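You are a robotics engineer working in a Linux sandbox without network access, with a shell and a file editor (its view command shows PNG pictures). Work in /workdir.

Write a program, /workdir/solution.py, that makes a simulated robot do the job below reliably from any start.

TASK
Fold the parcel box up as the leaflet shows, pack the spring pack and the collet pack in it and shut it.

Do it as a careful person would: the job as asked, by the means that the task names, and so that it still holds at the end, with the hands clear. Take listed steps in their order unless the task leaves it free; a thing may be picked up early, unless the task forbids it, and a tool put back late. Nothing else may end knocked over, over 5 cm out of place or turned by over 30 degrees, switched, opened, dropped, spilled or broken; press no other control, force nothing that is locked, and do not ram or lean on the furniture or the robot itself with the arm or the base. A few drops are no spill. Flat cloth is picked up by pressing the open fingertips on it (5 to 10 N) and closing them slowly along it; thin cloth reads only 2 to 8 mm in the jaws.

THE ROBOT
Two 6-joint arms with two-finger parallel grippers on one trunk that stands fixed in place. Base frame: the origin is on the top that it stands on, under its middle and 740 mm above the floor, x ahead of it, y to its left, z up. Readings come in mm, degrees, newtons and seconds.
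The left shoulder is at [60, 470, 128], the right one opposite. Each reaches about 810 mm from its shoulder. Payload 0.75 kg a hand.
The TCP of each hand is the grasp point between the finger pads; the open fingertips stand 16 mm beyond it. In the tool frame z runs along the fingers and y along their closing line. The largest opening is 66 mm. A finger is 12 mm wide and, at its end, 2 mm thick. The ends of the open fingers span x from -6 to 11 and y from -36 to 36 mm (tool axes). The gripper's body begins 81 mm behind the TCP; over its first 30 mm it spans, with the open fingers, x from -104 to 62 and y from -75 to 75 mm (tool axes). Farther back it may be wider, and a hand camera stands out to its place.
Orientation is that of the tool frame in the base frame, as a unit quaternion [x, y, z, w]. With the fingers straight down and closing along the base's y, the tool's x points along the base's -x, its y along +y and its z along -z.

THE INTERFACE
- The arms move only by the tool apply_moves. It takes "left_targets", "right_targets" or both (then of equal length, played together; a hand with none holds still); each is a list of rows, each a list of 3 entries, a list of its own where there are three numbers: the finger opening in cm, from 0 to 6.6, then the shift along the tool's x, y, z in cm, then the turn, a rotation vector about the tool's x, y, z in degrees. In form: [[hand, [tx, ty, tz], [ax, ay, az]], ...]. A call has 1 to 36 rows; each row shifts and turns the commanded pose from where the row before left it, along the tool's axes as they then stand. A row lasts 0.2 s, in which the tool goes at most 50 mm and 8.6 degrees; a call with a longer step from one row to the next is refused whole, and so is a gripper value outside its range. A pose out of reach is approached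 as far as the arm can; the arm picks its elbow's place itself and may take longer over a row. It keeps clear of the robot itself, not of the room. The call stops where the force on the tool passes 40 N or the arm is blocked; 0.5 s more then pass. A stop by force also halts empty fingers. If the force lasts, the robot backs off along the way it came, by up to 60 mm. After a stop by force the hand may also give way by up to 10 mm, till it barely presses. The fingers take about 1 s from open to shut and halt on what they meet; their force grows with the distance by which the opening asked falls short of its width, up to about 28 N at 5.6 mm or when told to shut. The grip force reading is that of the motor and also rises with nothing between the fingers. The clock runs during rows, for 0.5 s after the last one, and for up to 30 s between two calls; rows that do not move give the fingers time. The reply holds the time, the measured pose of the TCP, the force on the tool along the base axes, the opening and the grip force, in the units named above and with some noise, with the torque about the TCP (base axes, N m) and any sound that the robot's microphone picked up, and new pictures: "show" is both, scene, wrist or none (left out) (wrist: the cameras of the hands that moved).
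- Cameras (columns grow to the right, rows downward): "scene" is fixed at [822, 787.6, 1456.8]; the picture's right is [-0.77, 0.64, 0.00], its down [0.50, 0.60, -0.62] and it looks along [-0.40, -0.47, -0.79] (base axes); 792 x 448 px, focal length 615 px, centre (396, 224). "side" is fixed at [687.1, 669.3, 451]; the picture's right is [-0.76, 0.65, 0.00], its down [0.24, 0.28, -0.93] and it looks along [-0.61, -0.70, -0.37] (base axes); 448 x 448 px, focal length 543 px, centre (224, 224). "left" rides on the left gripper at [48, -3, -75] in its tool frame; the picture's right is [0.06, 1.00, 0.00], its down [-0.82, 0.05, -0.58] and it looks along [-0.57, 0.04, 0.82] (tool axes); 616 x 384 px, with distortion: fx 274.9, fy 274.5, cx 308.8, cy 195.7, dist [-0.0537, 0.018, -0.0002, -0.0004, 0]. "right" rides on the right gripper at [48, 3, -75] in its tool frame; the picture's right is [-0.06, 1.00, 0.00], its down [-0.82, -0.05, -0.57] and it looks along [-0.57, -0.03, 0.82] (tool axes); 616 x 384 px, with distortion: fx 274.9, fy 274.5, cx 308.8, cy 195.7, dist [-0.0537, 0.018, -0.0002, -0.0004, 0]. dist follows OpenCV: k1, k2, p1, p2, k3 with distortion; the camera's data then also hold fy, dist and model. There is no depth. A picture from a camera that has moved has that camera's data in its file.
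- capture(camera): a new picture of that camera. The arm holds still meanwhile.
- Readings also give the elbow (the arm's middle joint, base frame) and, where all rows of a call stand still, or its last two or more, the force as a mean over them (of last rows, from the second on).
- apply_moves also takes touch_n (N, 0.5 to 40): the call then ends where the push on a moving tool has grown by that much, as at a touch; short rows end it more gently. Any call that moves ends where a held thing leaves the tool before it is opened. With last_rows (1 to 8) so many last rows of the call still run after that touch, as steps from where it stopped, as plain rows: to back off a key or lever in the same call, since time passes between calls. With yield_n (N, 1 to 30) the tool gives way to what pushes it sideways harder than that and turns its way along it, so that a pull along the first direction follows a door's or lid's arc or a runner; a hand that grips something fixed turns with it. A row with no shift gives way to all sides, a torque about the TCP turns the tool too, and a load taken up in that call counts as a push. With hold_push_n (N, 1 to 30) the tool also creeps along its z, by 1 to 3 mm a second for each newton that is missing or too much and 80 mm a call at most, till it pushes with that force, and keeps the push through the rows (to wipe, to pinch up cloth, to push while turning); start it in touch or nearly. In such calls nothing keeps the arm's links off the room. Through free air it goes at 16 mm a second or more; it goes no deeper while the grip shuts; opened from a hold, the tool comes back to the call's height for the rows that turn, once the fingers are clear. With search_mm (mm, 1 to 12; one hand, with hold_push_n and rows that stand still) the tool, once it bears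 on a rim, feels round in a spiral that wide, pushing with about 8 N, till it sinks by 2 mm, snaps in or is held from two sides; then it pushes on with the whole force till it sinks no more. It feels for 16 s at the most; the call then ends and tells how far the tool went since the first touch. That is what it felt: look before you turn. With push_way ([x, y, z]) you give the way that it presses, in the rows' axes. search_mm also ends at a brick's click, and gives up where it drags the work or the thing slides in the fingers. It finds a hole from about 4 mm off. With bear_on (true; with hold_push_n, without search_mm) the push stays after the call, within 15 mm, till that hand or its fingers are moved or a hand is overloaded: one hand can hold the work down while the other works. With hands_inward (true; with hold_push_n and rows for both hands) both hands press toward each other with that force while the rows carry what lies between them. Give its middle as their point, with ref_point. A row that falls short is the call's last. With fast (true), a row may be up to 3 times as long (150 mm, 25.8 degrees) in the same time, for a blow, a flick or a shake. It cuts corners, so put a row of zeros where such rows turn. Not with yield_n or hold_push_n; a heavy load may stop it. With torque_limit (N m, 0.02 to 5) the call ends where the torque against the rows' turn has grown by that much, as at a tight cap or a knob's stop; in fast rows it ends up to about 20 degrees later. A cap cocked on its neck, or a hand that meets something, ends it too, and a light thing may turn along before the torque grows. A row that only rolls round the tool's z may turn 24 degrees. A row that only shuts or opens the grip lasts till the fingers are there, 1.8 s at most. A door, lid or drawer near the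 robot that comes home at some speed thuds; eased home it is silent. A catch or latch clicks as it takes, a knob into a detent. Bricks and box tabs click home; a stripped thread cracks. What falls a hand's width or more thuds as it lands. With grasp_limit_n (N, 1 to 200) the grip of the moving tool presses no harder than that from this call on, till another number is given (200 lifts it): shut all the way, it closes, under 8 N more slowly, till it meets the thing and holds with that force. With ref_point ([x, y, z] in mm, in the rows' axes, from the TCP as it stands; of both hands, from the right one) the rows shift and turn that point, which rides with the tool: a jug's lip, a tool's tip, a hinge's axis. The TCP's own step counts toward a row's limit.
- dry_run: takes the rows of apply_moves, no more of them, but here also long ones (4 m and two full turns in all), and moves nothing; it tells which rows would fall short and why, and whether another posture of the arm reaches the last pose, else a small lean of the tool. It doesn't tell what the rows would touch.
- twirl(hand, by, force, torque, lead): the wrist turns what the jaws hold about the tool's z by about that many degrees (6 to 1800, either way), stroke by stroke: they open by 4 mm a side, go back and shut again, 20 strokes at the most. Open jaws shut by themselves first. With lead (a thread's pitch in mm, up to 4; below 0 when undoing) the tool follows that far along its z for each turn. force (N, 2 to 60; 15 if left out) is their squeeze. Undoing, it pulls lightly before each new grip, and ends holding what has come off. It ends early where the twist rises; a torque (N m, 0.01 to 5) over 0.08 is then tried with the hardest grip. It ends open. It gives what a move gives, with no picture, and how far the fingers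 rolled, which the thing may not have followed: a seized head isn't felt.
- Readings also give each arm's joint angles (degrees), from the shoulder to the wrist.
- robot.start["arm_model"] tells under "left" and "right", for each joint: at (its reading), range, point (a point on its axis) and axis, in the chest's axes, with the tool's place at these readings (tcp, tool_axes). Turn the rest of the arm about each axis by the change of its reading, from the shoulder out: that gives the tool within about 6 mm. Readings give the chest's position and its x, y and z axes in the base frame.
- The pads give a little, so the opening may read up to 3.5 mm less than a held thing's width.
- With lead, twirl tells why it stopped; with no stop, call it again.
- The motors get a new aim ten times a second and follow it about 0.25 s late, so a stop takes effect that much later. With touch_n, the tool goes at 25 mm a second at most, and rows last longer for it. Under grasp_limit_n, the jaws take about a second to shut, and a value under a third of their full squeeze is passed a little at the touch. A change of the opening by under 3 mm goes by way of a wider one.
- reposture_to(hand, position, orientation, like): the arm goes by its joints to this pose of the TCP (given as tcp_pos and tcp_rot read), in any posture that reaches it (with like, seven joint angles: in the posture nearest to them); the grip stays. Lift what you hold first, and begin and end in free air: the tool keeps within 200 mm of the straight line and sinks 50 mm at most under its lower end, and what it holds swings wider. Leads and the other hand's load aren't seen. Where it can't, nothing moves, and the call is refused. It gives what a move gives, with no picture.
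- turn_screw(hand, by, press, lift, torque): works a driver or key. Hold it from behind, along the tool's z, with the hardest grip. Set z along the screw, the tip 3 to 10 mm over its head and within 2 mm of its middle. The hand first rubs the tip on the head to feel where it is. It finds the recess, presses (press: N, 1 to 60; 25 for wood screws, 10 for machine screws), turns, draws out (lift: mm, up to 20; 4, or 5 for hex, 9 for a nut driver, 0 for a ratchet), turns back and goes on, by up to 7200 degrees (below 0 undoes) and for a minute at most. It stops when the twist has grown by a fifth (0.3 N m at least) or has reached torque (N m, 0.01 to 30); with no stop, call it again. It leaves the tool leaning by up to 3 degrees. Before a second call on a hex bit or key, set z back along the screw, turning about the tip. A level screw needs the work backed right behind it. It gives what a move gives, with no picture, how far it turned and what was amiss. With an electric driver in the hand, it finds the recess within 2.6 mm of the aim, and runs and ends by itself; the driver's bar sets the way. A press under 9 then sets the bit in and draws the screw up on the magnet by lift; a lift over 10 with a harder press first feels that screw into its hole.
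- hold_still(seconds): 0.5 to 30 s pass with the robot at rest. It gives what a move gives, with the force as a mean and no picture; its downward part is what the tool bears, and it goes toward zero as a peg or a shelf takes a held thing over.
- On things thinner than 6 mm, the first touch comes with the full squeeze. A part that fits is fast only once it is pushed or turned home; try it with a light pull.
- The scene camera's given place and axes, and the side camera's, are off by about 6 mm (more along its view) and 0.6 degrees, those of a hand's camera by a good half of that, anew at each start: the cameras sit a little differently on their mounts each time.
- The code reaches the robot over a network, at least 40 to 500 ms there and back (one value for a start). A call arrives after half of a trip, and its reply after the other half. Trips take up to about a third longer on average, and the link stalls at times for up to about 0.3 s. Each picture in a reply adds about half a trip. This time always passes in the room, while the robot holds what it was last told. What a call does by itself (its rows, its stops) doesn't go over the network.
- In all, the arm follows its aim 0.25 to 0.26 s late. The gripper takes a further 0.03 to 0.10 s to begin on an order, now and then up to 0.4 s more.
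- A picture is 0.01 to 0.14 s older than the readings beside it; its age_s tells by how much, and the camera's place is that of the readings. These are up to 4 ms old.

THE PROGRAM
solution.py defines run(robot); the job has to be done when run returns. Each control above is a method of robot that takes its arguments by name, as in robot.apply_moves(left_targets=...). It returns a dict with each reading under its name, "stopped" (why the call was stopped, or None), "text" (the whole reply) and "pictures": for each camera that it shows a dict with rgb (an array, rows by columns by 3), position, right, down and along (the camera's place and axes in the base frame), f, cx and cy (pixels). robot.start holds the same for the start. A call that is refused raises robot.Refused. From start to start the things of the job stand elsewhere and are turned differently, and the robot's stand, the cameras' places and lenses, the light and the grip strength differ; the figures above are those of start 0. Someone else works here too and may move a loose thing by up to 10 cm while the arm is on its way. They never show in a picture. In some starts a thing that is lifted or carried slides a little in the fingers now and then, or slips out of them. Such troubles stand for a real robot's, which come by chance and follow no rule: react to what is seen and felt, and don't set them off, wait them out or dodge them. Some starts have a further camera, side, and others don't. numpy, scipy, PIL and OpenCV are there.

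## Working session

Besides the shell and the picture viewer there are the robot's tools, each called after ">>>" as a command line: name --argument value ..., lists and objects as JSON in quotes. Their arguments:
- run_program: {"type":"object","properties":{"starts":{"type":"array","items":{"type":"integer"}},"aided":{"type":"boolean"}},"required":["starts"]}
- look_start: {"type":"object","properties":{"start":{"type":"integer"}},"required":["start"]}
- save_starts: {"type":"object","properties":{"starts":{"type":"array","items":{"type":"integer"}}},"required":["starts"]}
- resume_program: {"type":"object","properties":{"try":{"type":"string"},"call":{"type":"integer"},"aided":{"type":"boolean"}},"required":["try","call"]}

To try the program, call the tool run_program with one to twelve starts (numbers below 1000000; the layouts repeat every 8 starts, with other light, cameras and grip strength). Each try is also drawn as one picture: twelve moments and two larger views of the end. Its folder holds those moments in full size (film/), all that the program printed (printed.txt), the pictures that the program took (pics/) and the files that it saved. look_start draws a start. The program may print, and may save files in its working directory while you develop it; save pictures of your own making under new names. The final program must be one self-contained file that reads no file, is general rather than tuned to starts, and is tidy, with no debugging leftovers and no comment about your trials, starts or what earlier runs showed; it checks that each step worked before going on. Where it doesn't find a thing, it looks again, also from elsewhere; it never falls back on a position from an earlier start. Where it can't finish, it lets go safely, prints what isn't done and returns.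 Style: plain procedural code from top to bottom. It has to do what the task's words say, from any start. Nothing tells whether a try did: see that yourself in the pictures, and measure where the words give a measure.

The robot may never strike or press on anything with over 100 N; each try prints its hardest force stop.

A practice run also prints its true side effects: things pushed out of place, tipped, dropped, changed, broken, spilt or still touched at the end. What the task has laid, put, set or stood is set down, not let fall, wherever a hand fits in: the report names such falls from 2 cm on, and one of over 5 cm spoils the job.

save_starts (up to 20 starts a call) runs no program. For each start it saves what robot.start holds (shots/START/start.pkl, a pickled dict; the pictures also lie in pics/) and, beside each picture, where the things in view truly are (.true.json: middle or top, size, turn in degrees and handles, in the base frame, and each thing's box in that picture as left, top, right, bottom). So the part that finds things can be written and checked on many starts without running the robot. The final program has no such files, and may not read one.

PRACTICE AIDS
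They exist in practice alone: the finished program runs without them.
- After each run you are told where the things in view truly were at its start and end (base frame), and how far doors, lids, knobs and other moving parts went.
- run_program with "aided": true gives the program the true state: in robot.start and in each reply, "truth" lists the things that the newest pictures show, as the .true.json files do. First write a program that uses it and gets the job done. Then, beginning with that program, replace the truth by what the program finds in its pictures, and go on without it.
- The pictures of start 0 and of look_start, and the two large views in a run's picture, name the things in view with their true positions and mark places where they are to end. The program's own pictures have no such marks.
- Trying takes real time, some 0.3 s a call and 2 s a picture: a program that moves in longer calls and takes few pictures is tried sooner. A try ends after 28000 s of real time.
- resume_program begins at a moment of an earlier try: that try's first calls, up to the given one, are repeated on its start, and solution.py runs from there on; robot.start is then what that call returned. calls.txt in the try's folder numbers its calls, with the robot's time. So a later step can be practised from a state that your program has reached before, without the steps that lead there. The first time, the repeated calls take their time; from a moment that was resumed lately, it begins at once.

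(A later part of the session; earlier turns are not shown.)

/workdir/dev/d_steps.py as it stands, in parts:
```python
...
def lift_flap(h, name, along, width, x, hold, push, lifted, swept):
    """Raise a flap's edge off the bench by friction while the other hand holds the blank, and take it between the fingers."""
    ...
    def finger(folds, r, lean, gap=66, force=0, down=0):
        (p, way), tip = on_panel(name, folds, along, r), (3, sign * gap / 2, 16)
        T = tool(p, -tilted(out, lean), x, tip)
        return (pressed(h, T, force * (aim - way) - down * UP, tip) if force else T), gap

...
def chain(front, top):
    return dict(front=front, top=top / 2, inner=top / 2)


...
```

```bash
cd /workdir; ls; ls dev runs; cat dev/build.sh; cat dev/a_core.py
```

```text
blank_avg.png
cal2.pkl
dev
m.png
m2.png
pics
runs
shots
solution.py
start0
dev:
a_core.py
b_card.py
build.sh
core0.py
core1.py
d_steps.py
dbg.py
exp1.py
exp2.py
exp3.py
exp4.py
exp_cal.py
film.py
fit0.py
fit1.py
fit2.py
fit3.py
fit4.py
mock.py
trace.py
truthfit.py
util.py

runs:
002_start7
003_start7
004_start2
005_start2
006_start2
007_start2
008_start2
009_start2
010_start2
011_start2
012_start2
013_start2
014_start2
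015_start2
016_start2
017_start2
018_start2
019_start2
#!/bin/bash
cd /workdir; cat dev/a_core.py dev/b_card.py dev/d_steps.py dev/dbg.py dev/$1.py > solution.py
import numpy as np, cv2, pickle
from scipy.spatial.transform import Rotation as Rot

HANDS = ('left', 'right')
J6 = [0, 1, 3, 4, 5, 6]
S = {}


def unit(v):
    v = np.asarray(v, float)
    return v / np.linalg.norm(v)


def rotm(v):
    return cv2.Rodrigues(np.asarray(v, float))[0]


def rotv(R):
    return Rot.from_matrix(R).as_rotvec()


def mat(p, R=None):
    T = np.eye(4)
    T[:3, 3] = p
    if R is not None:
        T[:3, :3] = R
    return T


def inv(T):
    return mat(-T[:3, :3].T @ T[:3, 3], T[:3, :3].T)


def at(T, p):
    return np.asarray(p, float) @ T[:3, :3].T + T[:3, 3]


def frame(z, x):
    z = unit(z)
    x = unit(np.asarray(x, float) - z * np.dot(x, z))
    return np.column_stack([x, np.cross(z, x), z])


def ortho(R):
    u, _, v = np.linalg.svd(R)
    return u @ v


def blend(A, B, s):
    return mat(A[:3, 3] + s * (B[:3, 3] - A[:3, 3]), A[:3, :3] @ rotm(s * rotv(A[:3, :3].T @ B[:3, :3])))


def gap(A, B):
    return np.linalg.norm(A[:3, 3] - B[:3, 3]), np.degrees(np.linalg.norm(rotv(A[:3, :3].T @ B[:3, :3])))


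def cross(a, b):
    return np.stack([a[..., 1] * b[..., 2] - a[..., 2] * b[..., 1], a[..., 2] * b[..., 0] - a[..., 0] * b[..., 2],
                     a[..., 0] * b[..., 1] - a[..., 1] * b[..., 0]], -1)


def fk(A, q):
    R, t = np.eye(3), np.zeros(3)
    pts, axs = np.zeros((6, 3)), np.zeros((6, 3))
    for i in range(6):
        pts[i], axs[i] = R @ A['pt'][i] + t, R @ A['ax'][i]
        Q = rotm(axs[i] * (q[i] - A['at'][i]))
        R, t = Q @ R, Q @ (t - pts[i]) + pts[i]
    return mat(t, R) @ A['T'], pts, axs


def jac(T, pts, axs):
    return np.vstack([cross(axs, T[:3, 3] - pts).T, axs.T])


def ik(A, T, q):
    q = np.array(q, float)
    W = np.array([1, 1, 1, 200, 200, 200.])
    for _ in range(50):
        F, pts, axs = fk(A, q)
        e = np.r_[T[:3, 3] - F[:3, 3], rotv(T[:3, :3] @ F[:3, :3].T)] * W
        if np.abs(e).max() < 0.02:
            break
        J = jac(F, pts, axs) * W[:, None]
        d = np.linalg.solve(J.T @ J + 10 * np.eye(6), J.T @ e)
        q = np.clip(q + d * min(1, 0.4 / np.abs(d).max()), A['lim'][:, 0], A['lim'][:, 1])
    return q, np.abs(e).max()


def read_pose(r, h):
    return mat(r[h + '_tcp_pos'], Rot.from_quat(r[h + '_tcp_rot']).as_matrix())


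def read_q(r, h):
    return ik(S[h], read_pose(r, h), np.radians(np.array(r[h + '_joint angles'])[J6]))[0]


def true_pose(h):
    return fk(S[h], S[h]['q'] + S[h]['off'])[0]


def begin(robot):
    r = robot.start
    S.update(robot=robot, last=r, log=[])
    for h in HANDS:
        m = r['arm_model'][h]
        o = np.array([0, 0, r['chest position'][2]], float)
        S[h] = dict(at=np.radians(np.array(m['at'])[J6]), lim=np.radians(np.array(m['range'])[J6]),
                    pt=np.array(m['point'])[J6] + o, ax=np.array([unit(m['axis'][i]) for i in J6]),
                    T=mat(np.array(m['tcp']) + o, ortho(np.array(m['tool_axes']).T)),
                    off=np.zeros(6), grip=66.0, servo=np.array([0.18, 0.10, 0.2, 0.42]), way=np.zeros(6))
        S[h]['cov'] = np.diag(np.r_[np.zeros(6), 0.04, 0.03, 0.2, 0.1] ** 2)
        S[h]['q'] = read_q(r, h)
        resync(h)


def lag_terms(A, q, way):
    """How far each joint rests from its aim: a fixed part, and a part linear in the servo figures (radians)."""
    _, pts, _ = fk(A, q)
    r = np.linalg.norm((pts - pts[1])[:, :2], axis=1) * np.sign((pts - pts[1])[:, :2] @ (pts[4] - pts[1])[:2])
    load = (7.2 * r[2] + 3.3 * r[3] + 2.8 * r[4] + 7.1 * r[5]) / 1000
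    L = np.zeros((6, 4))
    L[1, :2] = load, -way[1] * (load + 4.5)
    L[2, 2:] = 1, -way[2]
    return np.radians(-way * [0.14, 0, 0, 0.16, 0.27, 0.15]), np.radians(L)


def lag(A, q, way):
    fixed, L = lag_terms(A, q, way)
    return fixed + L @ A['servo']


def resync(h):
    A = S[h]
    A['way'] = np.zeros(6)
    A['goal'] = A['q'] + A['off']
    A['cmd'] = fk(A, A['q'] - lag(A, A['q'], A['way']))[0]
    p = A['cmd'][:3, 3]
    X = np.eye(6)
    X[:3, 3:] = cross(np.eye(3), -p).T
    A['cov'][:6, :], A['cov'][:, :6] = 0, 0
    A['cov'][:6, :6] = X @ np.diag(np.array([4, 4, 7, 0.012, 0.012, 0.012]) ** 2) @ X.T


def learn(h):
    """After a free move, refine the estimate of the robot's hidden aim and of the joints' friction."""
    A = S[h]
    qc, _ = ik(A, A['cmd'], A['q'])
    F, pts, axs = fk(A, qc)
    X = np.eye(6)
    X[:3, 3:] = cross(np.eye(3), F[:3, 3]).T
    fixed, L = lag_terms(A, A['q'], A['way'])
    H = np.hstack([np.linalg.pinv(jac(F, pts, axs)) @ X, L])
    y = A['q'] - qc - fixed - L @ A['servo']
    sd = np.radians([0.1, 0.2, 0.18, 0.2, 0.2, 0.25]) + np.radians([.1, .8, .3, .1, .2, .1]) * (1 - np.abs(A['way']))
    C = H @ A['cov'] @ H.T
    sd *= np.maximum(1, np.abs(y) / np.sqrt(np.diag(C) + sd ** 2) / 1.5)
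    K = A['cov'] @ H.T @ np.linalg.inv(C + np.diag(sd ** 2))
    x = K @ y
    A['cov'] = A['cov'] - K @ H @ A['cov']
    A['cmd'] = mat(x[:3], rotm(x[3:6])) @ A['cmd']
    A['servo'] = A['servo'] + x[6:]


def note(r, tag=''):
    S['last'] = r
    for h in HANDS:
        if h + '_tcp_pos' in r:
            S[h]['q'] = read_q(r, h)
    S['log'].append(dict(r=r, tag=tag, box=S.get('box'), **{h: dict(q=S[h]['q'], goal=S[h]['goal'], off=S[h]['off'], cmd=S[h]['cmd'], way=S[h]['way']) for h in HANDS}))


def play(tracks, rest=1, free=(), tag='', **options):
    """Run joint tracks {hand: [(q, grip), ...]} of equal length, one row each, with the joints' lag made up for."""
    rows = {h: [] for h in tracks}
    for i in range(len(next(iter(tracks.values())))):
        aims = {}
        for h, track in tracks.items():
            A, (q, grip) = S[h], track[i]
            A['way'] = np.clip(A['way'] + (q - A['goal']) / np.radians(0.15), -1, 1)
            A['goal'], A['grip'] = q, grip
            aims[h] = fk(A, q - A['off'] - lag(A, q, A['way']))[0]
        n = 1 + int(max(max(d / 49, a / 8.4) for d, a in (gap(S[h]['cmd'], aims[h]) for h in tracks)))
        for h in tracks:
            start = S[h]['cmd']
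            for k in range(1, n + 1):
                aim = blend(start, aims[h], k / n)
                D = inv(S[h]['cmd']) @ aim
                rows[h].append([float(S[h]['grip']) / 10, (D[:3, 3] / 10).tolist(), np.degrees(rotv(D[:3, :3])).tolist()])
                S[h]['cmd'] = aim
    for h in tracks:
        rows[h] += [[float(S[h]['grip']) / 10, [0, 0, 0], [0, 0, 0]]] * rest
    count = len(next(iter(rows.values())))
    for i in range(0, count, 36):
        extra = {k: v for k, v in options.items() if k != 'show' or i + 36 >= count}
        r = S['robot'].apply_moves(**{h + '_targets': rows[h][i:i + 36] for h in tracks}, **extra)
        note(r, tag)
        short = [l for l in r['text'].split('\n') if 'out of reach' in l]
        if r['stopped'] or short:
            print('STOP', tag, r['stopped'], short)
            for h in tracks:
                resync(h)
            return False
    for h in free:
        learn(h)
    return True


def move(paths, step=25, turn=5, joints=False, **options):
    """Move through the waypoints {hand: [(pose, grip), ...]}, straight or by the joints."""
    tracks = {h: [] for h in paths}
    now = {h: (S[h]['goal'], S[h]['grip']) for h in paths}
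    for i in range(max(len(p) for p in paths.values())):
        legs, n = {}, 1
        for h, path in paths.items():
            T, grip = path[min(i, len(path) - 1)]
            start = fk(S[h], now[h][0])[0]
            T = start if T is None else T
            d, a = gap(start, T)
            q = None
            if joints:
                q = solve(h, T)
                a = max(a, np.degrees(np.abs(q - now[h][0]).max()) * 0.7)
            legs[h] = start, T, q, now[h][1] if grip is None else grip
            n = max(n, int(np.ceil(d / step)), int(np.ceil(a / turn)))
        for h, (start, T, end, grip) in legs.items():
            q0, g0 = now[h]
            q = q0
            for k in range(1, n + 1):
                if joints:
                    q = q0 + (end - q0) * k / n
                else:
                    q, miss = ik(S[h], blend(start, T, k / n), q)
                    if miss > 3:
                        raise RuntimeError(f'IKMISS {h} {miss:.0f} {np.degrees(q).round()}')
                tracks[h].append((q, grip))
            now[h] = q, grip
    return play(tracks, **options)


def solve(h, T):
    """Joint angles for a pose, in the elbow-up posture with the wrist bent down."""
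    A = S[h]
    best = None
    wrist = at(T, [0, 0, -200])[:2] - A['pt'][1][:2]
    side = 1 if h == 'right' else -1
    for roll in (0, 1.8, -1.8):
        q, miss = ik(A, T, [side * np.arctan2(wrist[1], wrist[0]), 0.3, 1.4, 0, 1.2, roll])
        cost = miss + 5 * (q[4] < 0) + 0.1 * abs(q[3])
        if best is None or cost < best[0]:
            best = cost, q, miss
        if cost < 0.3:
            break
    if best[2] > 3:
        print('IKMISS solve', h, round(best[2]), np.degrees(best[1]).round())
    return best[1]


def settle(h, tol=1.0, tries=3, **options):
    """Nudge a free hand till its true pose is within tol mm of its goal."""
    A = S[h]
    for _ in range(tries):
        if gap(true_pose(h), fk(A, A['goal'])[0])[0] < tol:
            return
        miss = A['goal'] - A['off'] - A['q']
        way = np.clip(A['way'] + miss / np.radians(0.1), -1, 1)
        qc, _ = ik(A, A['cmd'], A['q'])
        aim = fk(A, qc + miss - lag(A, A['q'], way) + lag(A, A['q'], A['way']))[0]
        D = inv(A['cmd']) @ aim
        A['cmd'], A['way'] = aim, way
        still = [float(A['grip']) / 10, [0, 0, 0], [0, 0, 0]]
        note(S['robot'].apply_moves(**{h + '_targets': [[still[0], (D[:3, 3] / 10).tolist(), np.degrees(rotv(D[:3, :3])).tolist()], still]}), 'settle')


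def plan_frame(x, y, yaw):
    """The box's own frame: a away from the mast, b toward the front wall, z up; mirrored if the front is on the right."""
    front = np.array([np.sin(yaw), -np.cos(yaw), 0])
    out = np.array([front[1], -front[0], 0]) * np.sign(front[1])
    return mat([x, y, 0], np.column_stack([out, front, [0, 0, 1]]))


def tool(p, z, x, tip=(0, 0, 16)):
    """The tool pose that puts its point tip at p, with its axes z and x; all in the box's frame."""
    B = S['box']
    R = frame(B[:3, :3] @ np.asarray(z, float), B[:3, :3] @ np.asarray(x, float))
    tip = np.array(tip, float) * [1, np.linalg.det(B[:3, :3]), 1]
    return mat(at(B, p) - R @ tip, R)


def pressed(h, T, force, tip=(0, 0, 16)):
    """The aim that makes a hand which is stopped at pose T push with this force (N, in the box's frame)."""
    q = solve(h, T)
    F, pts, axs = fk(S[h], q)
    arms = cross(axs, at(F, np.array(tip) * [1, np.linalg.det(S['box'][:3, :3]), 1]) - pts) / 1000
    return fk(S[h], q + arms @ (S['box'][:3, :3] @ np.asarray(force, float)) / [140, 260, 450, 60, 180, 20])[0]
```

```bash
cd /workdir; cat dev/b_card.py dev/d_steps.py dev/dbg.py dev/exp4.py
```

```text
def both(half):
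    return half + [(-a, b) for a, b in half[::-1]]


def make_panels():
    """Each panel of the flat blank: its parent, a point on its crease, the way out from there, and its outline."""
    panels = dict(
        base=(None, (0, 0), (0, 1), both([(91.2, -96.6), (91.2, 96.6)])),
        front=('base', (0, 96.6), (0, 1), both([(92.4, 96.6), (92.4, 149.6)])),
        top=('front', (0, 149.6), (0, 1), both([(88.8, 149.6), (88.8, 156.5)])),
        inner=('top', (0, 156.5), (0, 1), both([(88.8, 156.5), (86, 208), (66, 208), (66, 210.9), (35, 210.9), (35, 208)])),
        back=('base', (0, -96.6), (0, -1), both([(91.3, -149.5), (91.3, -96.6)])),
        lid=('back', (0, -149.5), (0, -1), both([(87, -332.6), (87, -149.5)])),
        flap=('lid', (0, -332.6), (0, -1), both([(70, -376.6), (82, -332.6)])))
    for s in (1, -1):
        panels['side', s] = 'base', (91.2 * s, 0), (s, 0), [(s * a, b) for a, b in [(91.2, -93.1), (144.3, -93.1), (144.3, 93.1), (91.2, 93.1)]]
        panels['wing', s] = 'lid', (87 * s, 0), (s, 0), [(s * a, -b) for a, b in [(87, 155), (100, 158.5), (116.4, 175.7), (131.7, 204), (131.7, 308), (87, 325)]]
        for e in (1, -1):
            panels['ear', s, e] = ('side', s), (0, 93.1 * e), (0, e), [(s * a, e * b) for a, b in [(94.7, 93.1), (142.4, 93.1), (142.4, 133), (132.8, 152.5), (94.7, 152.5)]]
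    return panels


PANELS = make_panels()


def panel_pose(name, folds):
    """Where a panel of the flat blank goes, in the box's frame, with the creases at these angles (degrees)."""
    parent, point, out, _ = PANELS[name]
    if parent is None:
        return np.eye(4)
    p = np.array([*point, 1.5])
    R = rotm(np.array([out[1], -out[0], 0]) * np.radians(folds[name]))
    return panel_pose(parent, folds) @ mat(p - R @ p, R)


UP = np.array([0, 0, 1.0])


def toward(h):
    """The way from the box toward this hand's shoulder."""
    return np.array([0, 1.0 if h == S['F'] else -1.0, 0])


def tilted(way, degrees):
    """The upward direction, tilted toward way."""
    return np.sin(np.radians(degrees)) * np.asarray(way, float) + np.cos(np.radians(degrees)) * UP


def raised(T, height):
    return mat(T[:3, 3] + height * UP, T[:3, :3])


def goal(h):
    return fk(S[h], S[h]['goal'])[0]


def holding_pose(h, a, b, lean):
    return tool([a, b, 3], -tilted(toward(h), lean), toward(h), (8, 0, 16))


def rest_pose(h):
    return tool(toward(h) * 190 + [20, 0, 170], -tilted(toward(h), 10), toward(h))


def hold_down(h, T, force=28):
    move({h: [(raised(T, 12), None)]}, free=[h])
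    move({h: [(T, None), (pressed(h, T, -force * UP), None)]}, step=8)


def on_panel(name, folds, along, r, face=0):
    """A point r from a panel's crease, and the panel's outward direction, with the creases at these angles."""
    _, point, out, _ = PANELS[name]
    P, out = panel_pose(name, {**S['folds'], **folds}), np.array([*out, 0.0])
    return at(P, np.array([*point, 1.5 + 1.5 * face]) + along * np.abs(out[[1, 0, 2]]) + r * out), P[:3, :3] @ out


def lift_flap(h, name, along, width, x, hold, push, lifted, swept):
    """Raise a flap's edge off the bench by friction while the other hand holds the blank, and take it between the fingers."""
    other = HANDS[1 - HANDS.index(h)]
    out = np.array([*PANELS[name][2], 0.0])
    sign = np.sign(np.cross(-UP, x) @ out)
    span = at(inv(S['box']), hold[:3, 3]) - on_panel(name, lifted(0), along, width)[0]
    aim = (span - (span @ out) * out) * [1, 1, 0] / abs(span @ out)

    def finger(folds, r, lean, gap=66, force=0, down=0):
        (p, way), tip = on_panel(name, folds, along, r), (3, sign * gap / 2, 16)
        T = tool(p, -tilted(out, lean), x, tip)
        return (pressed(h, T, force * (aim - way) - down * UP, tip) if force else T), gap

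    def holding(force):
        return [(pressed(other, hold, force / 2 * (out - aim) - 28 * UP), 0)]

    move({h: [(raised(finger(lifted(0), width + 5, 0)[0], 90), 66)], other: [(raised(hold, 90), 0)]}, joints=True, free=HANDS)
    move({h: [finger(lifted(12), width + 6, 8)]}, free=[h])
    hold_down(other, hold)
    move({h: [finger(lifted(0), width + 5, 8), finger(lifted(-5), width + 4, 8)]}, step=8)
    move({h: [finger(lifted(-4), width, 8, force=push + 4, down=4)], other: holding(push)}, step=5)
    move({h: [finger(lifted(t), width, min(20, 8 + 0.6 * t), force=push, down=-2) for t in range(0, 37, 6)]}, step=2, turn=2)
    snap('lifted')
    move({h: [finger(lifted(36), width + 7, 20), finger(lifted(10), width + 10, 16), finger(lifted(0), width + 6, 16)], other: holding(0)}, step=6)
    snap('off')
    move({h: [finger(swept(0), width - 2, 16, force=0.4 * push)] + [finger(swept(t), width - 2 - t / 4, 16 - t / 13, 66 - t / 2, force=push * max(0, 0.4 - t / 150)) for t in range(10, 81, 10)]}, step=6)
    snap('swept')
    grasp = flap_grasp(name, swept(80), along, x)
    move({h: [(grasp, 14), (grasp, 0)]}, step=6, rest=3)
    move({other: [(hold, 0), (raised(hold, 60), 0), (rest_pose(other), 66)]})


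def flap_grasp(name, folds, along, x, r=22):
    p, way = on_panel(name, folds, along, r)
    return tool(p, -way, x, (3, 0, 16))


def fold_side(s, shift=None):
    name, h, b = ('side', s), S['K'], -72
    x = toward(h)
    lift_flap(h, name, b, 53.1, x, holding_pose(S['F'], -25 * s, b + 35, 34), 20, lambda t: {name: t}, lambda t: {name: t})
    move({h: [(flap_grasp(name, {name: t}, b, x), 0) for t in [*range(90, 141, 10), *range(130, 89, -10)]]}, step=6)
    S['folds'][name] = 70
    if shift is not None:
        S['box'] = shift
    upright = flap_grasp(name, {name: 90}, b, x)
    move({h: [(upright, 0)]}, step=8, turn=2)
    move({h: [(upright, 50)]}, rest=3)
    move({h: [(raised(upright, 80), 50)]})
    move({h: [(rest_pose(h), None)]}, joints=True, free=[h])
    look('side')


def chain(front, top):
    return dict(front=front, top=top / 2, inner=top / 2)


def crease_front():
    h, x = S['F'], np.array([-1.0, 0, 0])
    lift_flap(h, 'inner', 0, 51.5, x, holding_pose(S['K'], 0, -30, 27), 9, lambda t: chain(0, t), lambda t: chain(0.48 * t, 0.52 * t))
    snap('held'); where(h)
    move({h: [(flap_grasp('inner', chain(38 - 30 * t, 42 + 95 * t), 0, x), 0) for t in np.linspace(0, 1, 9)]}, step=6)
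    snap('over'); where(h)
    move({h: [(flap_grasp('inner', chain(8 + 12 * t, 137 - 72 * t), 0, x), 0) for t in np.linspace(0, 1, 6)]}, step=6)
    T = goal(h)
    move({h: [(T, 40)]}, rest=3)
    S['folds'].update(chain(16, 64))
    move({h: [(raised(T, 70), 40)]})
    move({h: [(rest_pose(h), None)]}, joints=True, free=[h])
    look('creased')


def roll_front():
    h, other, x, out = S['F'], S['K'], np.array([-1.0, 0, 0]), np.array([0, 1.0, 0])
    sign = np.sign(np.cross(-UP, x) @ out)

    def outer(p, lean, gap):
        return tool(p, -tilted(out, lean), x, (3, sign * gap / 2, 16)), gap

    def straddle(angle, height, r=34):
        low = on_panel('front', dict(front=90), 0, height, -1)[0]
        high = on_panel('inner', chain(90, angle), 0, r, -1)[0]
        return outer(low, np.degrees(np.arctan2(high[2] - low[2], low[1] - high[1])), np.linalg.norm(high - low))

    hold = holding_pose(other, 0, -45, 30)
    move({h: [outer([0, 175, 90], 35, 66)], other: [(raised(hold, 90), 0)]}, joints=True, free=HANDS)
    hold_down(other, hold)
    move({h: [outer([0, 168, 12], 35, 66), outer([0, 160, 4], 35, 66)]}, step=12, free=[h])
    for t0, t1 in ((5, 45), (55, 65), (75, 95)):
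        move({h: [outer(on_panel('front', dict(front=t), 0, 44, -1)[0], 35 + t / 5, 66) for t in range(t0, t1 + 1, 10)]}, step=6)
        snap(f'front{t1}', 'side'); where(h, (3, sign * 33, 16))
    S['folds'].update(chain(90, 90))
    for angle, height in ((45, 44), (70, 42), (90, 38), (115, 33), (140, 27)):
        move({h: [straddle(angle, height)]}, step=4, turn=3, rest=2)
        snap(f'roll{angle}', 'side'); where(h)
    T, _ = straddle(180, 21)
    move({h: [(T, 0)]}, step=2, turn=3, rest=4)
    snap('shut', 'side'); where(h)
    S['folds'].update(chain(90, 180))
    move({h: [(T, 40)]}, rest=3)
    move({h: [(raised(T, 60), 40), (rest_pose(h), 66)], other: [(hold, 0), (raised(hold, 90), 0)]})
    move({other: [(rest_pose(other), 66)]}, joints=True, free=HANDS)
    look('front')


def fold_ear(s, e):
    name = 'ear', s, e
    h, other = (S['F'], S['K']) if e > 0 else (S['K'], S['F'])

    def grasp(angle, lift=0):
        P = panel_pose(name, {('side', s): 85, name: angle})
        return tool(at(P, [s * (121 + lift), e * 127, 1.5]), P[:3, :3] @ [-s, 0, 0], P[:3, :3] @ [0, e, 0], (3, 0, 16))

    hold = holding_pose(other, 0, -175 * e, 10)
    move({h: [(grasp(0, 80), 40)], other: [(raised(hold, 90), 50)]}, joints=True, free=HANDS)
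    hold_down(other, hold, 15)
    move({h: [(grasp(0), 40), (grasp(0), 0)]}, step=12, rest=3)
    move({h: [(grasp(t), 0) for t in range(8, 145, 8)]}, turn=8)
    snap('over'); where(h)
    move({h: [(grasp(t), 0) for t in range(134, 69, -8)]}, turn=8)
    S['folds'][name] = 69
    move({h: [(grasp(70), 24), (grasp(70), 24), (grasp(70, 80), 24)]})
    move({other: [(hold, None), (raised(hold, 90), None)]})
    move({h: [(rest_pose(h), None)]}, joints=True, free=[h])
    look('ear')


np.set_printoptions(suppress=True, linewidth=200, precision=1)
CAL = {2: dict(left=[-0.09, 0.29, -0.24, -0.53, 0.84, 1.92], right=[-0.26, -0.63, 0.51, 1.59, -1.09, 2.71])}


SHOWN = {}


def dump():
    pickle.dump(dict(log=S['log'], start=S['robot'].start), open('log.pkl', 'wb'))


def key_of(n, mirror):
    w = n.replace('parcel box ', '').split()
    s = (1 if w[0] == 'left' else -1) * mirror
    if w[0] in ('left', 'right'):
        return ('side', s) if w[1] == 'side' else ('wing', s) if w[-1] == 'wing' else ('ear', s, 1 if w[1] == 'front' else -1)
    return {'front wall': 'front', 'wall top': 'top', 'inner wall': 'inner', 'back wall': 'back', 'lid': 'lid', 'lid flap': 'flap'}.get(' '.join(w))


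def short(k):
    return k if isinstance(k, str) else k[0][0] + ''.join('+' if x > 0 else '-' for x in k[1:])


def true_state(r):
    things = {t['name']: t for t in r.get('truth') or []}
    P, Q = [], []
    for n, p in (('', (0, 0)), (' left side', (-91.2, 0)), (' right side', (91.2, 0)), (' front wall', (0, -96.6)), (' back wall', (0, 96.6))):
        t = things.get('parcel box' + n)
        if t:
            P.append(p); Q.append(t['pivot' if n else 'centre'][:2])
    B = None
    if len(P) > 1:
        P, Q = np.array(P) @ [1, 1j], np.array(Q) @ [1, 1j]
        yaw = np.angle(((Q - Q.mean()) * np.conj(P - P.mean())).sum())
        c = Q.mean() - P.mean() * np.exp(1j * yaw)
        B = plan_frame(c.real, c.imag, yaw)
    mirror = round(np.linalg.det((S['box'] if B is None else B)[:3, :3]))
    return B, {key_of(n, mirror): t['now'] for n, t in things.items() if 'now' in t and n.startswith('parcel box ')}, things


def snap(tag='', cam='scene', update=False):
    if S.get('mock'):
        return
    r = S['robot'].capture(camera=cam)
    last = S['last']
    note(r, tag)
    S['last'] = last
    B, folds, things = true_state(r)
    tilt = things.get('parcel box', {}).get('tilt')
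    print(f"[{len(S['log'])}] {tag}", '' if B is None else f"({B[0, 3]:.1f},{B[1, 3]:.1f},{np.degrees(np.arctan2(B[1, 0], B[0, 0])):.1f})", f'tilt{tilt}' if tilt else '',
          *sorted(f'{short(k)}={v:.0f}' for k, v in folds.items() if abs(v - SHOWN.get(k, 0)) > 1.5), *[l for l in last['text'].split('\n') if 'sound' in l.lower() or 'heard' in l.lower()])
    SHOWN.update({k: v for k, v in folds.items() if abs(v - SHOWN.get(k, 0)) > 1.5})
    if update:
        S['box'] = S['box'] if B is None else B
        S['folds'].update(folds)
        S['things'] = {**S.get('things', {}), **things}


def look(tag='look', cam='scene'):
    snap(tag, cam, True)


def where(h, tip=(0, 0, 16)):
    if S.get('mock'):
        return
    B = S['box']
    tip = np.array(tip, float) * [1, np.linalg.det(B[:3, :3]), 1]
    g = at(inv(B), at(fk(S[h], S[h]['goal'])[0], tip))
    p = at(inv(B), at(true_pose(h), tip))
    print(f"   {h[0]} at{p} off{p - g} F{np.array(S['last'][h + '_wrist_force']) @ B[:3, :3]} g{S['last'][h + '_grip_width']}")


def start_aided(robot):
    begin(robot)
    S['folds'] = {k: 0.0 for k in PANELS}
    if robot.start.get('mock'):
        S['mock'] = True
        S['box'] = robot.box
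        S['folds'].update(robot.folds)
    else:
        for h in HANDS:
            S[h]['off'] = np.radians(CAL[2][h]); resync(h)
            S[h]['grip'] = min(66, robot.start[h + '_grip_width'] + 1) if robot.start[h + '_finger_force'] < 3 else 0
        S['box'] = plan_frame(190.2, -6.1, np.radians(176.66))
        look('start')
    S['F'], S['K'] = HANDS if S['box'][1, 1] > 0 else HANDS[::-1]


def run(robot):
    start_aided(robot)
    try:
        move({k: [(raised(goal(k), 20), None), (rest_pose(k), 66)] for k in HANDS}, joints=True, free=HANDS)
        crease_front()
        if S['folds']['inner'] > 10:
            roll_front()
    finally:
        dump()
```

```bash
cd /workdir; cat runs/019_start2/printed.txt; cat dev/mock.py dev/trace.py dev/film.py dev/util.py; ls runs/019_start2 runs/019_start2/pics | head -50
```

```text
[1] start (221.8,-22.2,-0.6)  e++=70 e+-=70 e-+=71 e--=70 s+=71 s-=68
[10] lifted (221.8,-22.2,-0.6)  front=6 inner=10 top=11
[12] off (221.8,-22.2,-0.6)  front=0 inner=-0 top=-0
[14] swept (221.8,-22.6,-0.8) 
[17] held (222.2,-22.2,-0.6) 
   l at[  2.3 145.8  61.2] off[-0.7  0.3 -0.8] F[ 2.5 -5.1 -1.4] g0.0
[19] over (222.2,-22.2,-0.6) 
   l at[  4.  130.2  29.6] off[ 1.  -2.5  1.4] F[-4.5 13.4  0.4] g0.0
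[24] creased (222.0,-22.3,-0.6) 
"""Run solution.py on a kinematic stand-in and print the small clearances of each call."""
import sys,pickle,importlib.util,numpy as np
sys.path.insert(0,'dev')
from util import LAY
from scipy.spatial import cKDTree
from scipy.spatial.transform import Rotation as Rot
sp=importlib.util.spec_from_file_location('sol','solution.py'); M=importlib.util.module_from_spec(sp); sp.loader.exec_module(M)
def boxpts(x0,x1,y0,y1,z0,z1,d=7):
    g=np.stack(np.meshgrid(*[np.linspace(a,b,max(2,int((b-a)/d)+1)) for a,b in((x0,x1),(y0,y1),(z0,z1))],indexing='ij'),-1)
    m=np.ones(g.shape[:3],bool); m[1:-1,1:-1,1:-1]=False; return g[m]
BODY=dict(rail=boxpts(-37,25,-75,75,-104,-76),cam=boxpts(25,62,-22,22,-96,-72),big=np.vstack([boxpts(-110,-55,-22,22,-140,-92),boxpts(-55,-30,-15,15,-130,-105)]),motor=boxpts(-35,35,-35,35,-180,-104),wrist=boxpts(-40,40,-40,40,-235,-180,10))
def fingers(g):
    P=[]
    for z in np.arange(16,-77,-4.):
        x0,x1=np.interp(-z,[-16,52],[-3,-28]),np.interp(-z,[-16,52],[9,28]); y0=np.interp(-z,[-16,55],[0,6.5]); y1=np.interp(-z,[-16,35,55],[1.5,23,27])
        p=boxpts(x0,x1,y0,y1,z,z,4)+[0,g/2,0]; P+=[p,p*[1,-1,1]]
    return np.unique(np.vstack(P),axis=0)
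def cardpts(name):
    import cv2
    poly=np.array(M.PANELS[name][3],np.float32); P=[]
    for a,b in zip(poly,np.roll(poly,1,0)): P+=list(np.linspace(a,b,int(np.linalg.norm(a-b)/3)+2))
    P+=[(x,y) for x in np.arange(poly[:,0].min(),poly[:,0].max(),4) for y in np.arange(poly[:,1].min(),poly[:,1].max(),4) if cv2.pointPolygonTest(poly,(float(x),float(y)),False)>0]
    return cKDTree(np.c_[np.array(P),np.full(len(P),1.5)])
CARD={k:cardpts(k) for k in M.PANELS}
class Refused(Exception): pass
class Robot:
    mock=True; Refused=Refused
    def __init__(s,n,pose=None):
        s.start=pickle.load(open(f'shots/{n}/start.pkl','rb')); s.start['mock']=True; x,y,a=pose or LAY[n%8]; s.box=M.plan_frame(x,y,np.radians(a)); s.folds={}; s.front=n%8==7; s.r=dict(s.start); s.r['pictures']={}; s.n=0; s.t=0
    def apply_moves(s,**k): return s.r
    def hold_still(s,**k): return s.r
R=Robot(int(sys.argv[1]),[float(x) for x in sys.argv[2].split(',')] if len(sys.argv)>2 else None)
def play(tracks,rest=1,free=(),tag='',**o):
    S=M.S; worst={}; n=len(next(iter(tracks.values()))); R.n+=1; R.t+=.2*(n+rest)+.5
    def put(k,d,lim=12):
        if d<lim: worst[k]=min(worst.get(k,99),d)
    for i in range(n):
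        for h in tracks:
            S[h]['goal'],S[h]['grip']=tracks[h][i]; S[h]['q']=S[h]['goal']-S[h]['off']
            m=np.degrees(np.minimum(S[h]['goal']-S[h]['lim'][:,0],S[h]['lim'][:,1]-S[h]['goal']))
            put(f'{h[0]}.j{m.argmin()+1}',m.min(),5)
            if abs(S[h]['goal'][4])<.2: put(f'{h[0]}.wrist-straight',np.degrees(abs(S[h]['goal'][4])))
        if i%2 and i<n-1: continue
        W={}
        for h in M.HANDS:
            T,pts,_=M.fk(S[h],S[h]['goal']); W[h]={p:M.at(T,v) for p,v in dict(BODY,fing=fingers(S[h]['grip'])).items()}
            u=M.unit(pts[4]-pts[3]); e=M.frame(u,[.01,.02,1]); W[h]['arm']=pts[4]+boxpts(-33,33,-33,33,-270,0,14)@e.T
        for p,v in W['left'].items():
            t=cKDTree(v)
            for q,w in W['right'].items(): put(f'l.{p}-r.{q}',t.query(w,distance_upper_bound=15)[0].min())
        for h in tracks:
            for p,v in W[h].items():
                rr=np.hypot(v[:,0],v[:,1]); put(f'{h[0]}.{p}-mast',min((rr-22).min(),np.hypot(np.maximum(rr-46,0),np.maximum(v[:,2]-75,0)).min()))
                for y in (470,-470): put(f'{h[0]}.{p}-base',np.hypot(np.maximum(np.hypot(v[:,0]-60,v[:,1]-y)-55,0),np.maximum(v[:,2]-170,0)).min())
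                if p!='fing': put(f'{h[0]}.{p}-table',v[:,2].min())
                m=(np.abs(v[:,1])<200)&(v[:,2]<215)
                if R.front and m.any(): put(f'{h[0]}.{p}-leaflet',(380+.36*v[m,2]-v[m,0]).min())
                if not R.front: put(f'{h[0]}.{p}-behind',(v[:,0]+70+.36*v[:,2]).min())
                if p in('arm','wrist') and v[:,2].min()>300: continue
                loc=M.at(M.inv(S['box']),v)
                for k,t in CARD.items():
                    if p=='fing' and not sys._getframe(1).f_locals.get('joints'): continue
                    put(f'{h[0]}.{p}-{M.short(k)}',t.query(M.at(M.inv(M.panel_pose(k,S['folds'])),loc),distance_upper_bound=15)[0].min()-1.5,8)
    if worst: print(R.n,tag or sys._getframe(2).f_code.co_name+':'+str(sys._getframe(2).f_lineno),' '.join(f'{k}={v:.0f}' for k,v in worst.items()))
    return True
M.play=play; M.pressed=lambda h,T,*a,**k:T; M.settle=lambda *a,**k:None; M.dump=lambda:None
M.run(R); print('calls',R.n,'time',round(R.t))
import sys,pickle,glob,importlib.util,numpy as np
# usage: trace.py run first last hand tipx,tipy,tipz
run=sorted(glob.glob(f'runs/*{sys.argv[1]}*' if sys.argv[1]!='last' else 'runs/*'))[-1]
sp=importlib.util.spec_from_file_location('sol',run+'/solution.py'); M=importlib.util.module_from_spec(sp); sp.loader.exec_module(M)
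D=pickle.load(open(run+'/log.pkl','rb'))
class R: start=D['start']
M.begin(R); S=M.S
for i,l in enumerate(D['log']):
    if not int(sys.argv[2])<=i+1<=int(sys.argv[3]) or 'left_tcp_pos' not in l['r']: continue
    out=[]
    for h in sys.argv[4].split(','):
        g=l['r'][h+'_grip_width']; side=float(sys.argv[5]) if len(sys.argv)>5 else 0; tip=[3,side*g/2,16]; B=M.inv(l['box'])
        T=M.fk(S[h],l[h]['q']+l[h]['off'])[0]; G=M.fk(S[h],l[h]['goal'])[0]
        p=M.at(B@T,tip); out.append(f"{h[0]} {p} off{p-M.at(B@G,tip)} z{((B@T)[:3,2]*57.3).round()} F{(B[:3,:3]@l['r'][h+'_wrist_force']).round()} g{g:.0f}")
    print(i+1,l['tag'],*out)
import sys,pickle,numpy as np,cv2,glob
# usage: film.py run cam[,cam] first last step cols scale
run=sorted(glob.glob(f'runs/*{sys.argv[1]}*'))[-1] if sys.argv[1]!='last' else sorted(glob.glob('runs/*'))[-1]
L=pickle.load(open(run+'/log.pkl','rb'))['log']
cams=sys.argv[2].split(','); a,b,st,cols=[int(x) for x in sys.argv[3:7]]; sc=float(sys.argv[7]) if len(sys.argv)>7 else 1
ims=[]
for i,l in enumerate(L):
    if not a<=i+1<=b: continue
    for c in cams:
        d=(l['r'].get('pictures') or {}).get(c)
        if d is None: continue
        im=d['rgb'][:,:,::-1].copy()
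        if c in('left','right'): im=im[::-1,::-1].copy()
        else:
            q=(np.array([215,0,45])-d['position']); q=np.array([q@d['right'],q@d['down'],q@d['along']]); u=d['cx']+d['f']*q[0]/q[2]; v=d['cy']+d['f']*q[1]/q[2]
            k=1.45*q[2]/d['f']; im=cv2.warpAffine(im,np.array([[k,0,308-k*u],[0,k,192-k*v]]),(616,384),flags=cv2.INTER_CUBIC)
        im=cv2.resize(im,None,fx=sc,fy=sc,interpolation=cv2.INTER_AREA)
        cv2.putText(im,f"{i+1} {l['tag']}",(3,14),0,.5,(0,0,255),2); ims.append(im)
ims=ims[::st]
while len(ims)%cols: ims.append(ims[0]*0)
cv2.imwrite('m.png',np.vstack([np.hstack(ims[i:i+cols]) for i in range(0,len(ims),cols)])); print(run,len(ims))
import json,glob,pickle,numpy as np,cv2
from scipy.spatial.transform import Rotation as Rot
LAY={0:(165.8,-2.1,174.28),1:(254.9,-3.2,-166.56),2:(190.2,-6.1,176.66),3:(210.7,-2.1,172.78),4:(203.1,-35.6,-163.81),5:(211.7,13.8,-169.0),6:(201.3,37,-166.27),7:(157.6,6.7,-2.58)}
def boxT(s):
    x,y,a=LAY[s%8]; T=np.eye(4); T[:3,:3]=Rot.from_euler('z',a,degrees=True).as_matrix(); T[:2,3]=x,y; return T
def loadpic(f):
    d=json.load(open(f[:-4]+'.json')); d={k:(np.array(v) if isinstance(v,list) else v) for k,v in d.items()}
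    d['rgb']=cv2.imread(f)[:,:,::-1].copy(); return d
def camT(d):
    T=np.eye(4); R=np.column_stack([d['right'],d['down'],d['along']]); u,_,v=np.linalg.svd(R); T[:3,:3]=u@v; T[:3,3]=d['position']; return T
def proj(d,T,P):
    q=(np.asarray(P,float)-T[:3,3])@T[:3,:3]; x=q[...,0]/q[...,2]; y=q[...,1]/q[...,2]
    if 'dist' in d:
        k1,k2,p1,p2,k3=d['dist']; r=x*x+y*y; s=1+r*(k1+r*(k2+r*k3))
        x,y=x*s+2*p1*x*y+p2*(r+2*x*x),y*s+p1*(r+2*y*y)+2*p2*x*y
    return np.stack([d['cx']+d['f']*x,d['cy']+d.get('fy',d['f'])*y],-1)
def rectify(d,T,x0,x1,y0,y1,s=2,z=3):
    X,Y=np.meshgrid(np.arange(x0,x1,1/s),np.arange(y1,y0,-1/s))
    uv=proj(d,T,np.stack([X,Y,X*0+z],-1)).astype(np.float32)
    return cv2.remap(d['rgb'][:,:,::-1].copy(),uv[...,0],uv[...,1],cv2.INTER_CUBIC)
runs/019_start2:
calls.txt
film
film.png
log.pkl
pics
printed.txt
solution.py

runs/019_start2/pics:
120_scene.json
120_scene.png
121_scene.json
121_scene.png
131_scene.json
131_scene.png
133_scene.json
133_scene.png
135_scene.json
135_scene.png
138_scene.json
138_scene.png
140_scene.json
140_scene.png
145_scene.json
145_scene.png
```

View /workdir/start0/pics/000_scene.png

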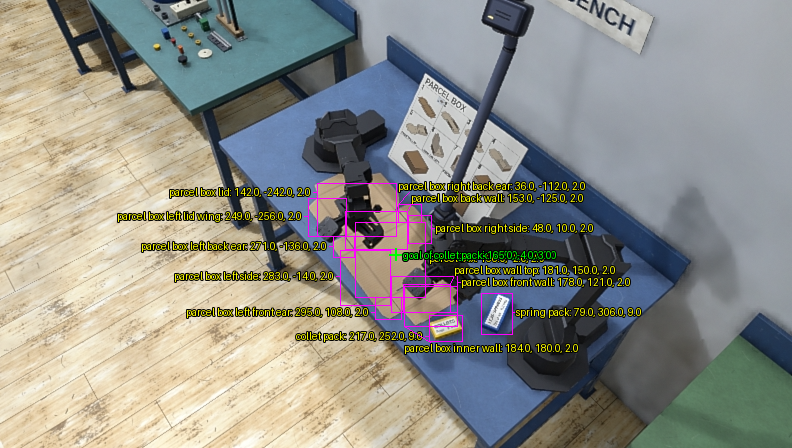

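```bash
cd /workdir; python3 - <<'E'
s=open('dev/d_steps.py').read()
s=s.replace("def lift_flap(h, name, along, width, x, hold, push, lifted, swept):","def lift_flap(h, name, along, width, x, hold, push, lifted, swept, most=36):")
s=s.replace("for t in range(0, 37, 6)]}, step=2, turn=2)","for t in range(0, most + 1, 6)]}, step=2, turn=2)")
s=s.replace("finger(lifted(36), width + 7, 20)","finger(lifted(most), width + 7, 20)")
s=s.replace("9, lambda t: chain(0, t), lambda t: chain(0.48 * t, 0.52 * t))","9, lambda t: chain(0.1 * t, 0.9 * t), lambda t: chain(0.48 * t, 0.52 * t), 72)")
open('dev/d_steps.py','w').write(s)
E
dev/build.sh exp4; cat runs/019_start2/calls.txt | tail -32
```

```text
84 194.6 s apply_moves
85 195.4 s apply_moves
86 195.4 s capture
87 199.8 s apply_moves
88 202.2 s apply_moves
89 204.0 s apply_moves
90 207.8 s apply_moves
91 207.8 s capture
92 207.9 s capture
93 209.5 s apply_moves
94 214.1 s apply_moves
95 215.5 s apply_moves
96 217.1 s apply_moves
97 219.2 s apply_moves
98 220.6 s apply_moves
99 222.0 s apply_moves
100 227.6 s apply_moves
101 227.6 s capture
102 230.2 s apply_moves
103 230.3 s capture
104 234.7 s apply_moves
105 234.8 s capture
106 237.0 s apply_moves
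107 240.4 s apply_moves
108 240.4 s capture
109 244.7 s apply_moves
110 244.7 s capture
111 248.7 s apply_moves
112 250.5 s apply_moves
113 251.9 s apply_moves
114 256.4 s apply_moves
115 256.5 s capture
```

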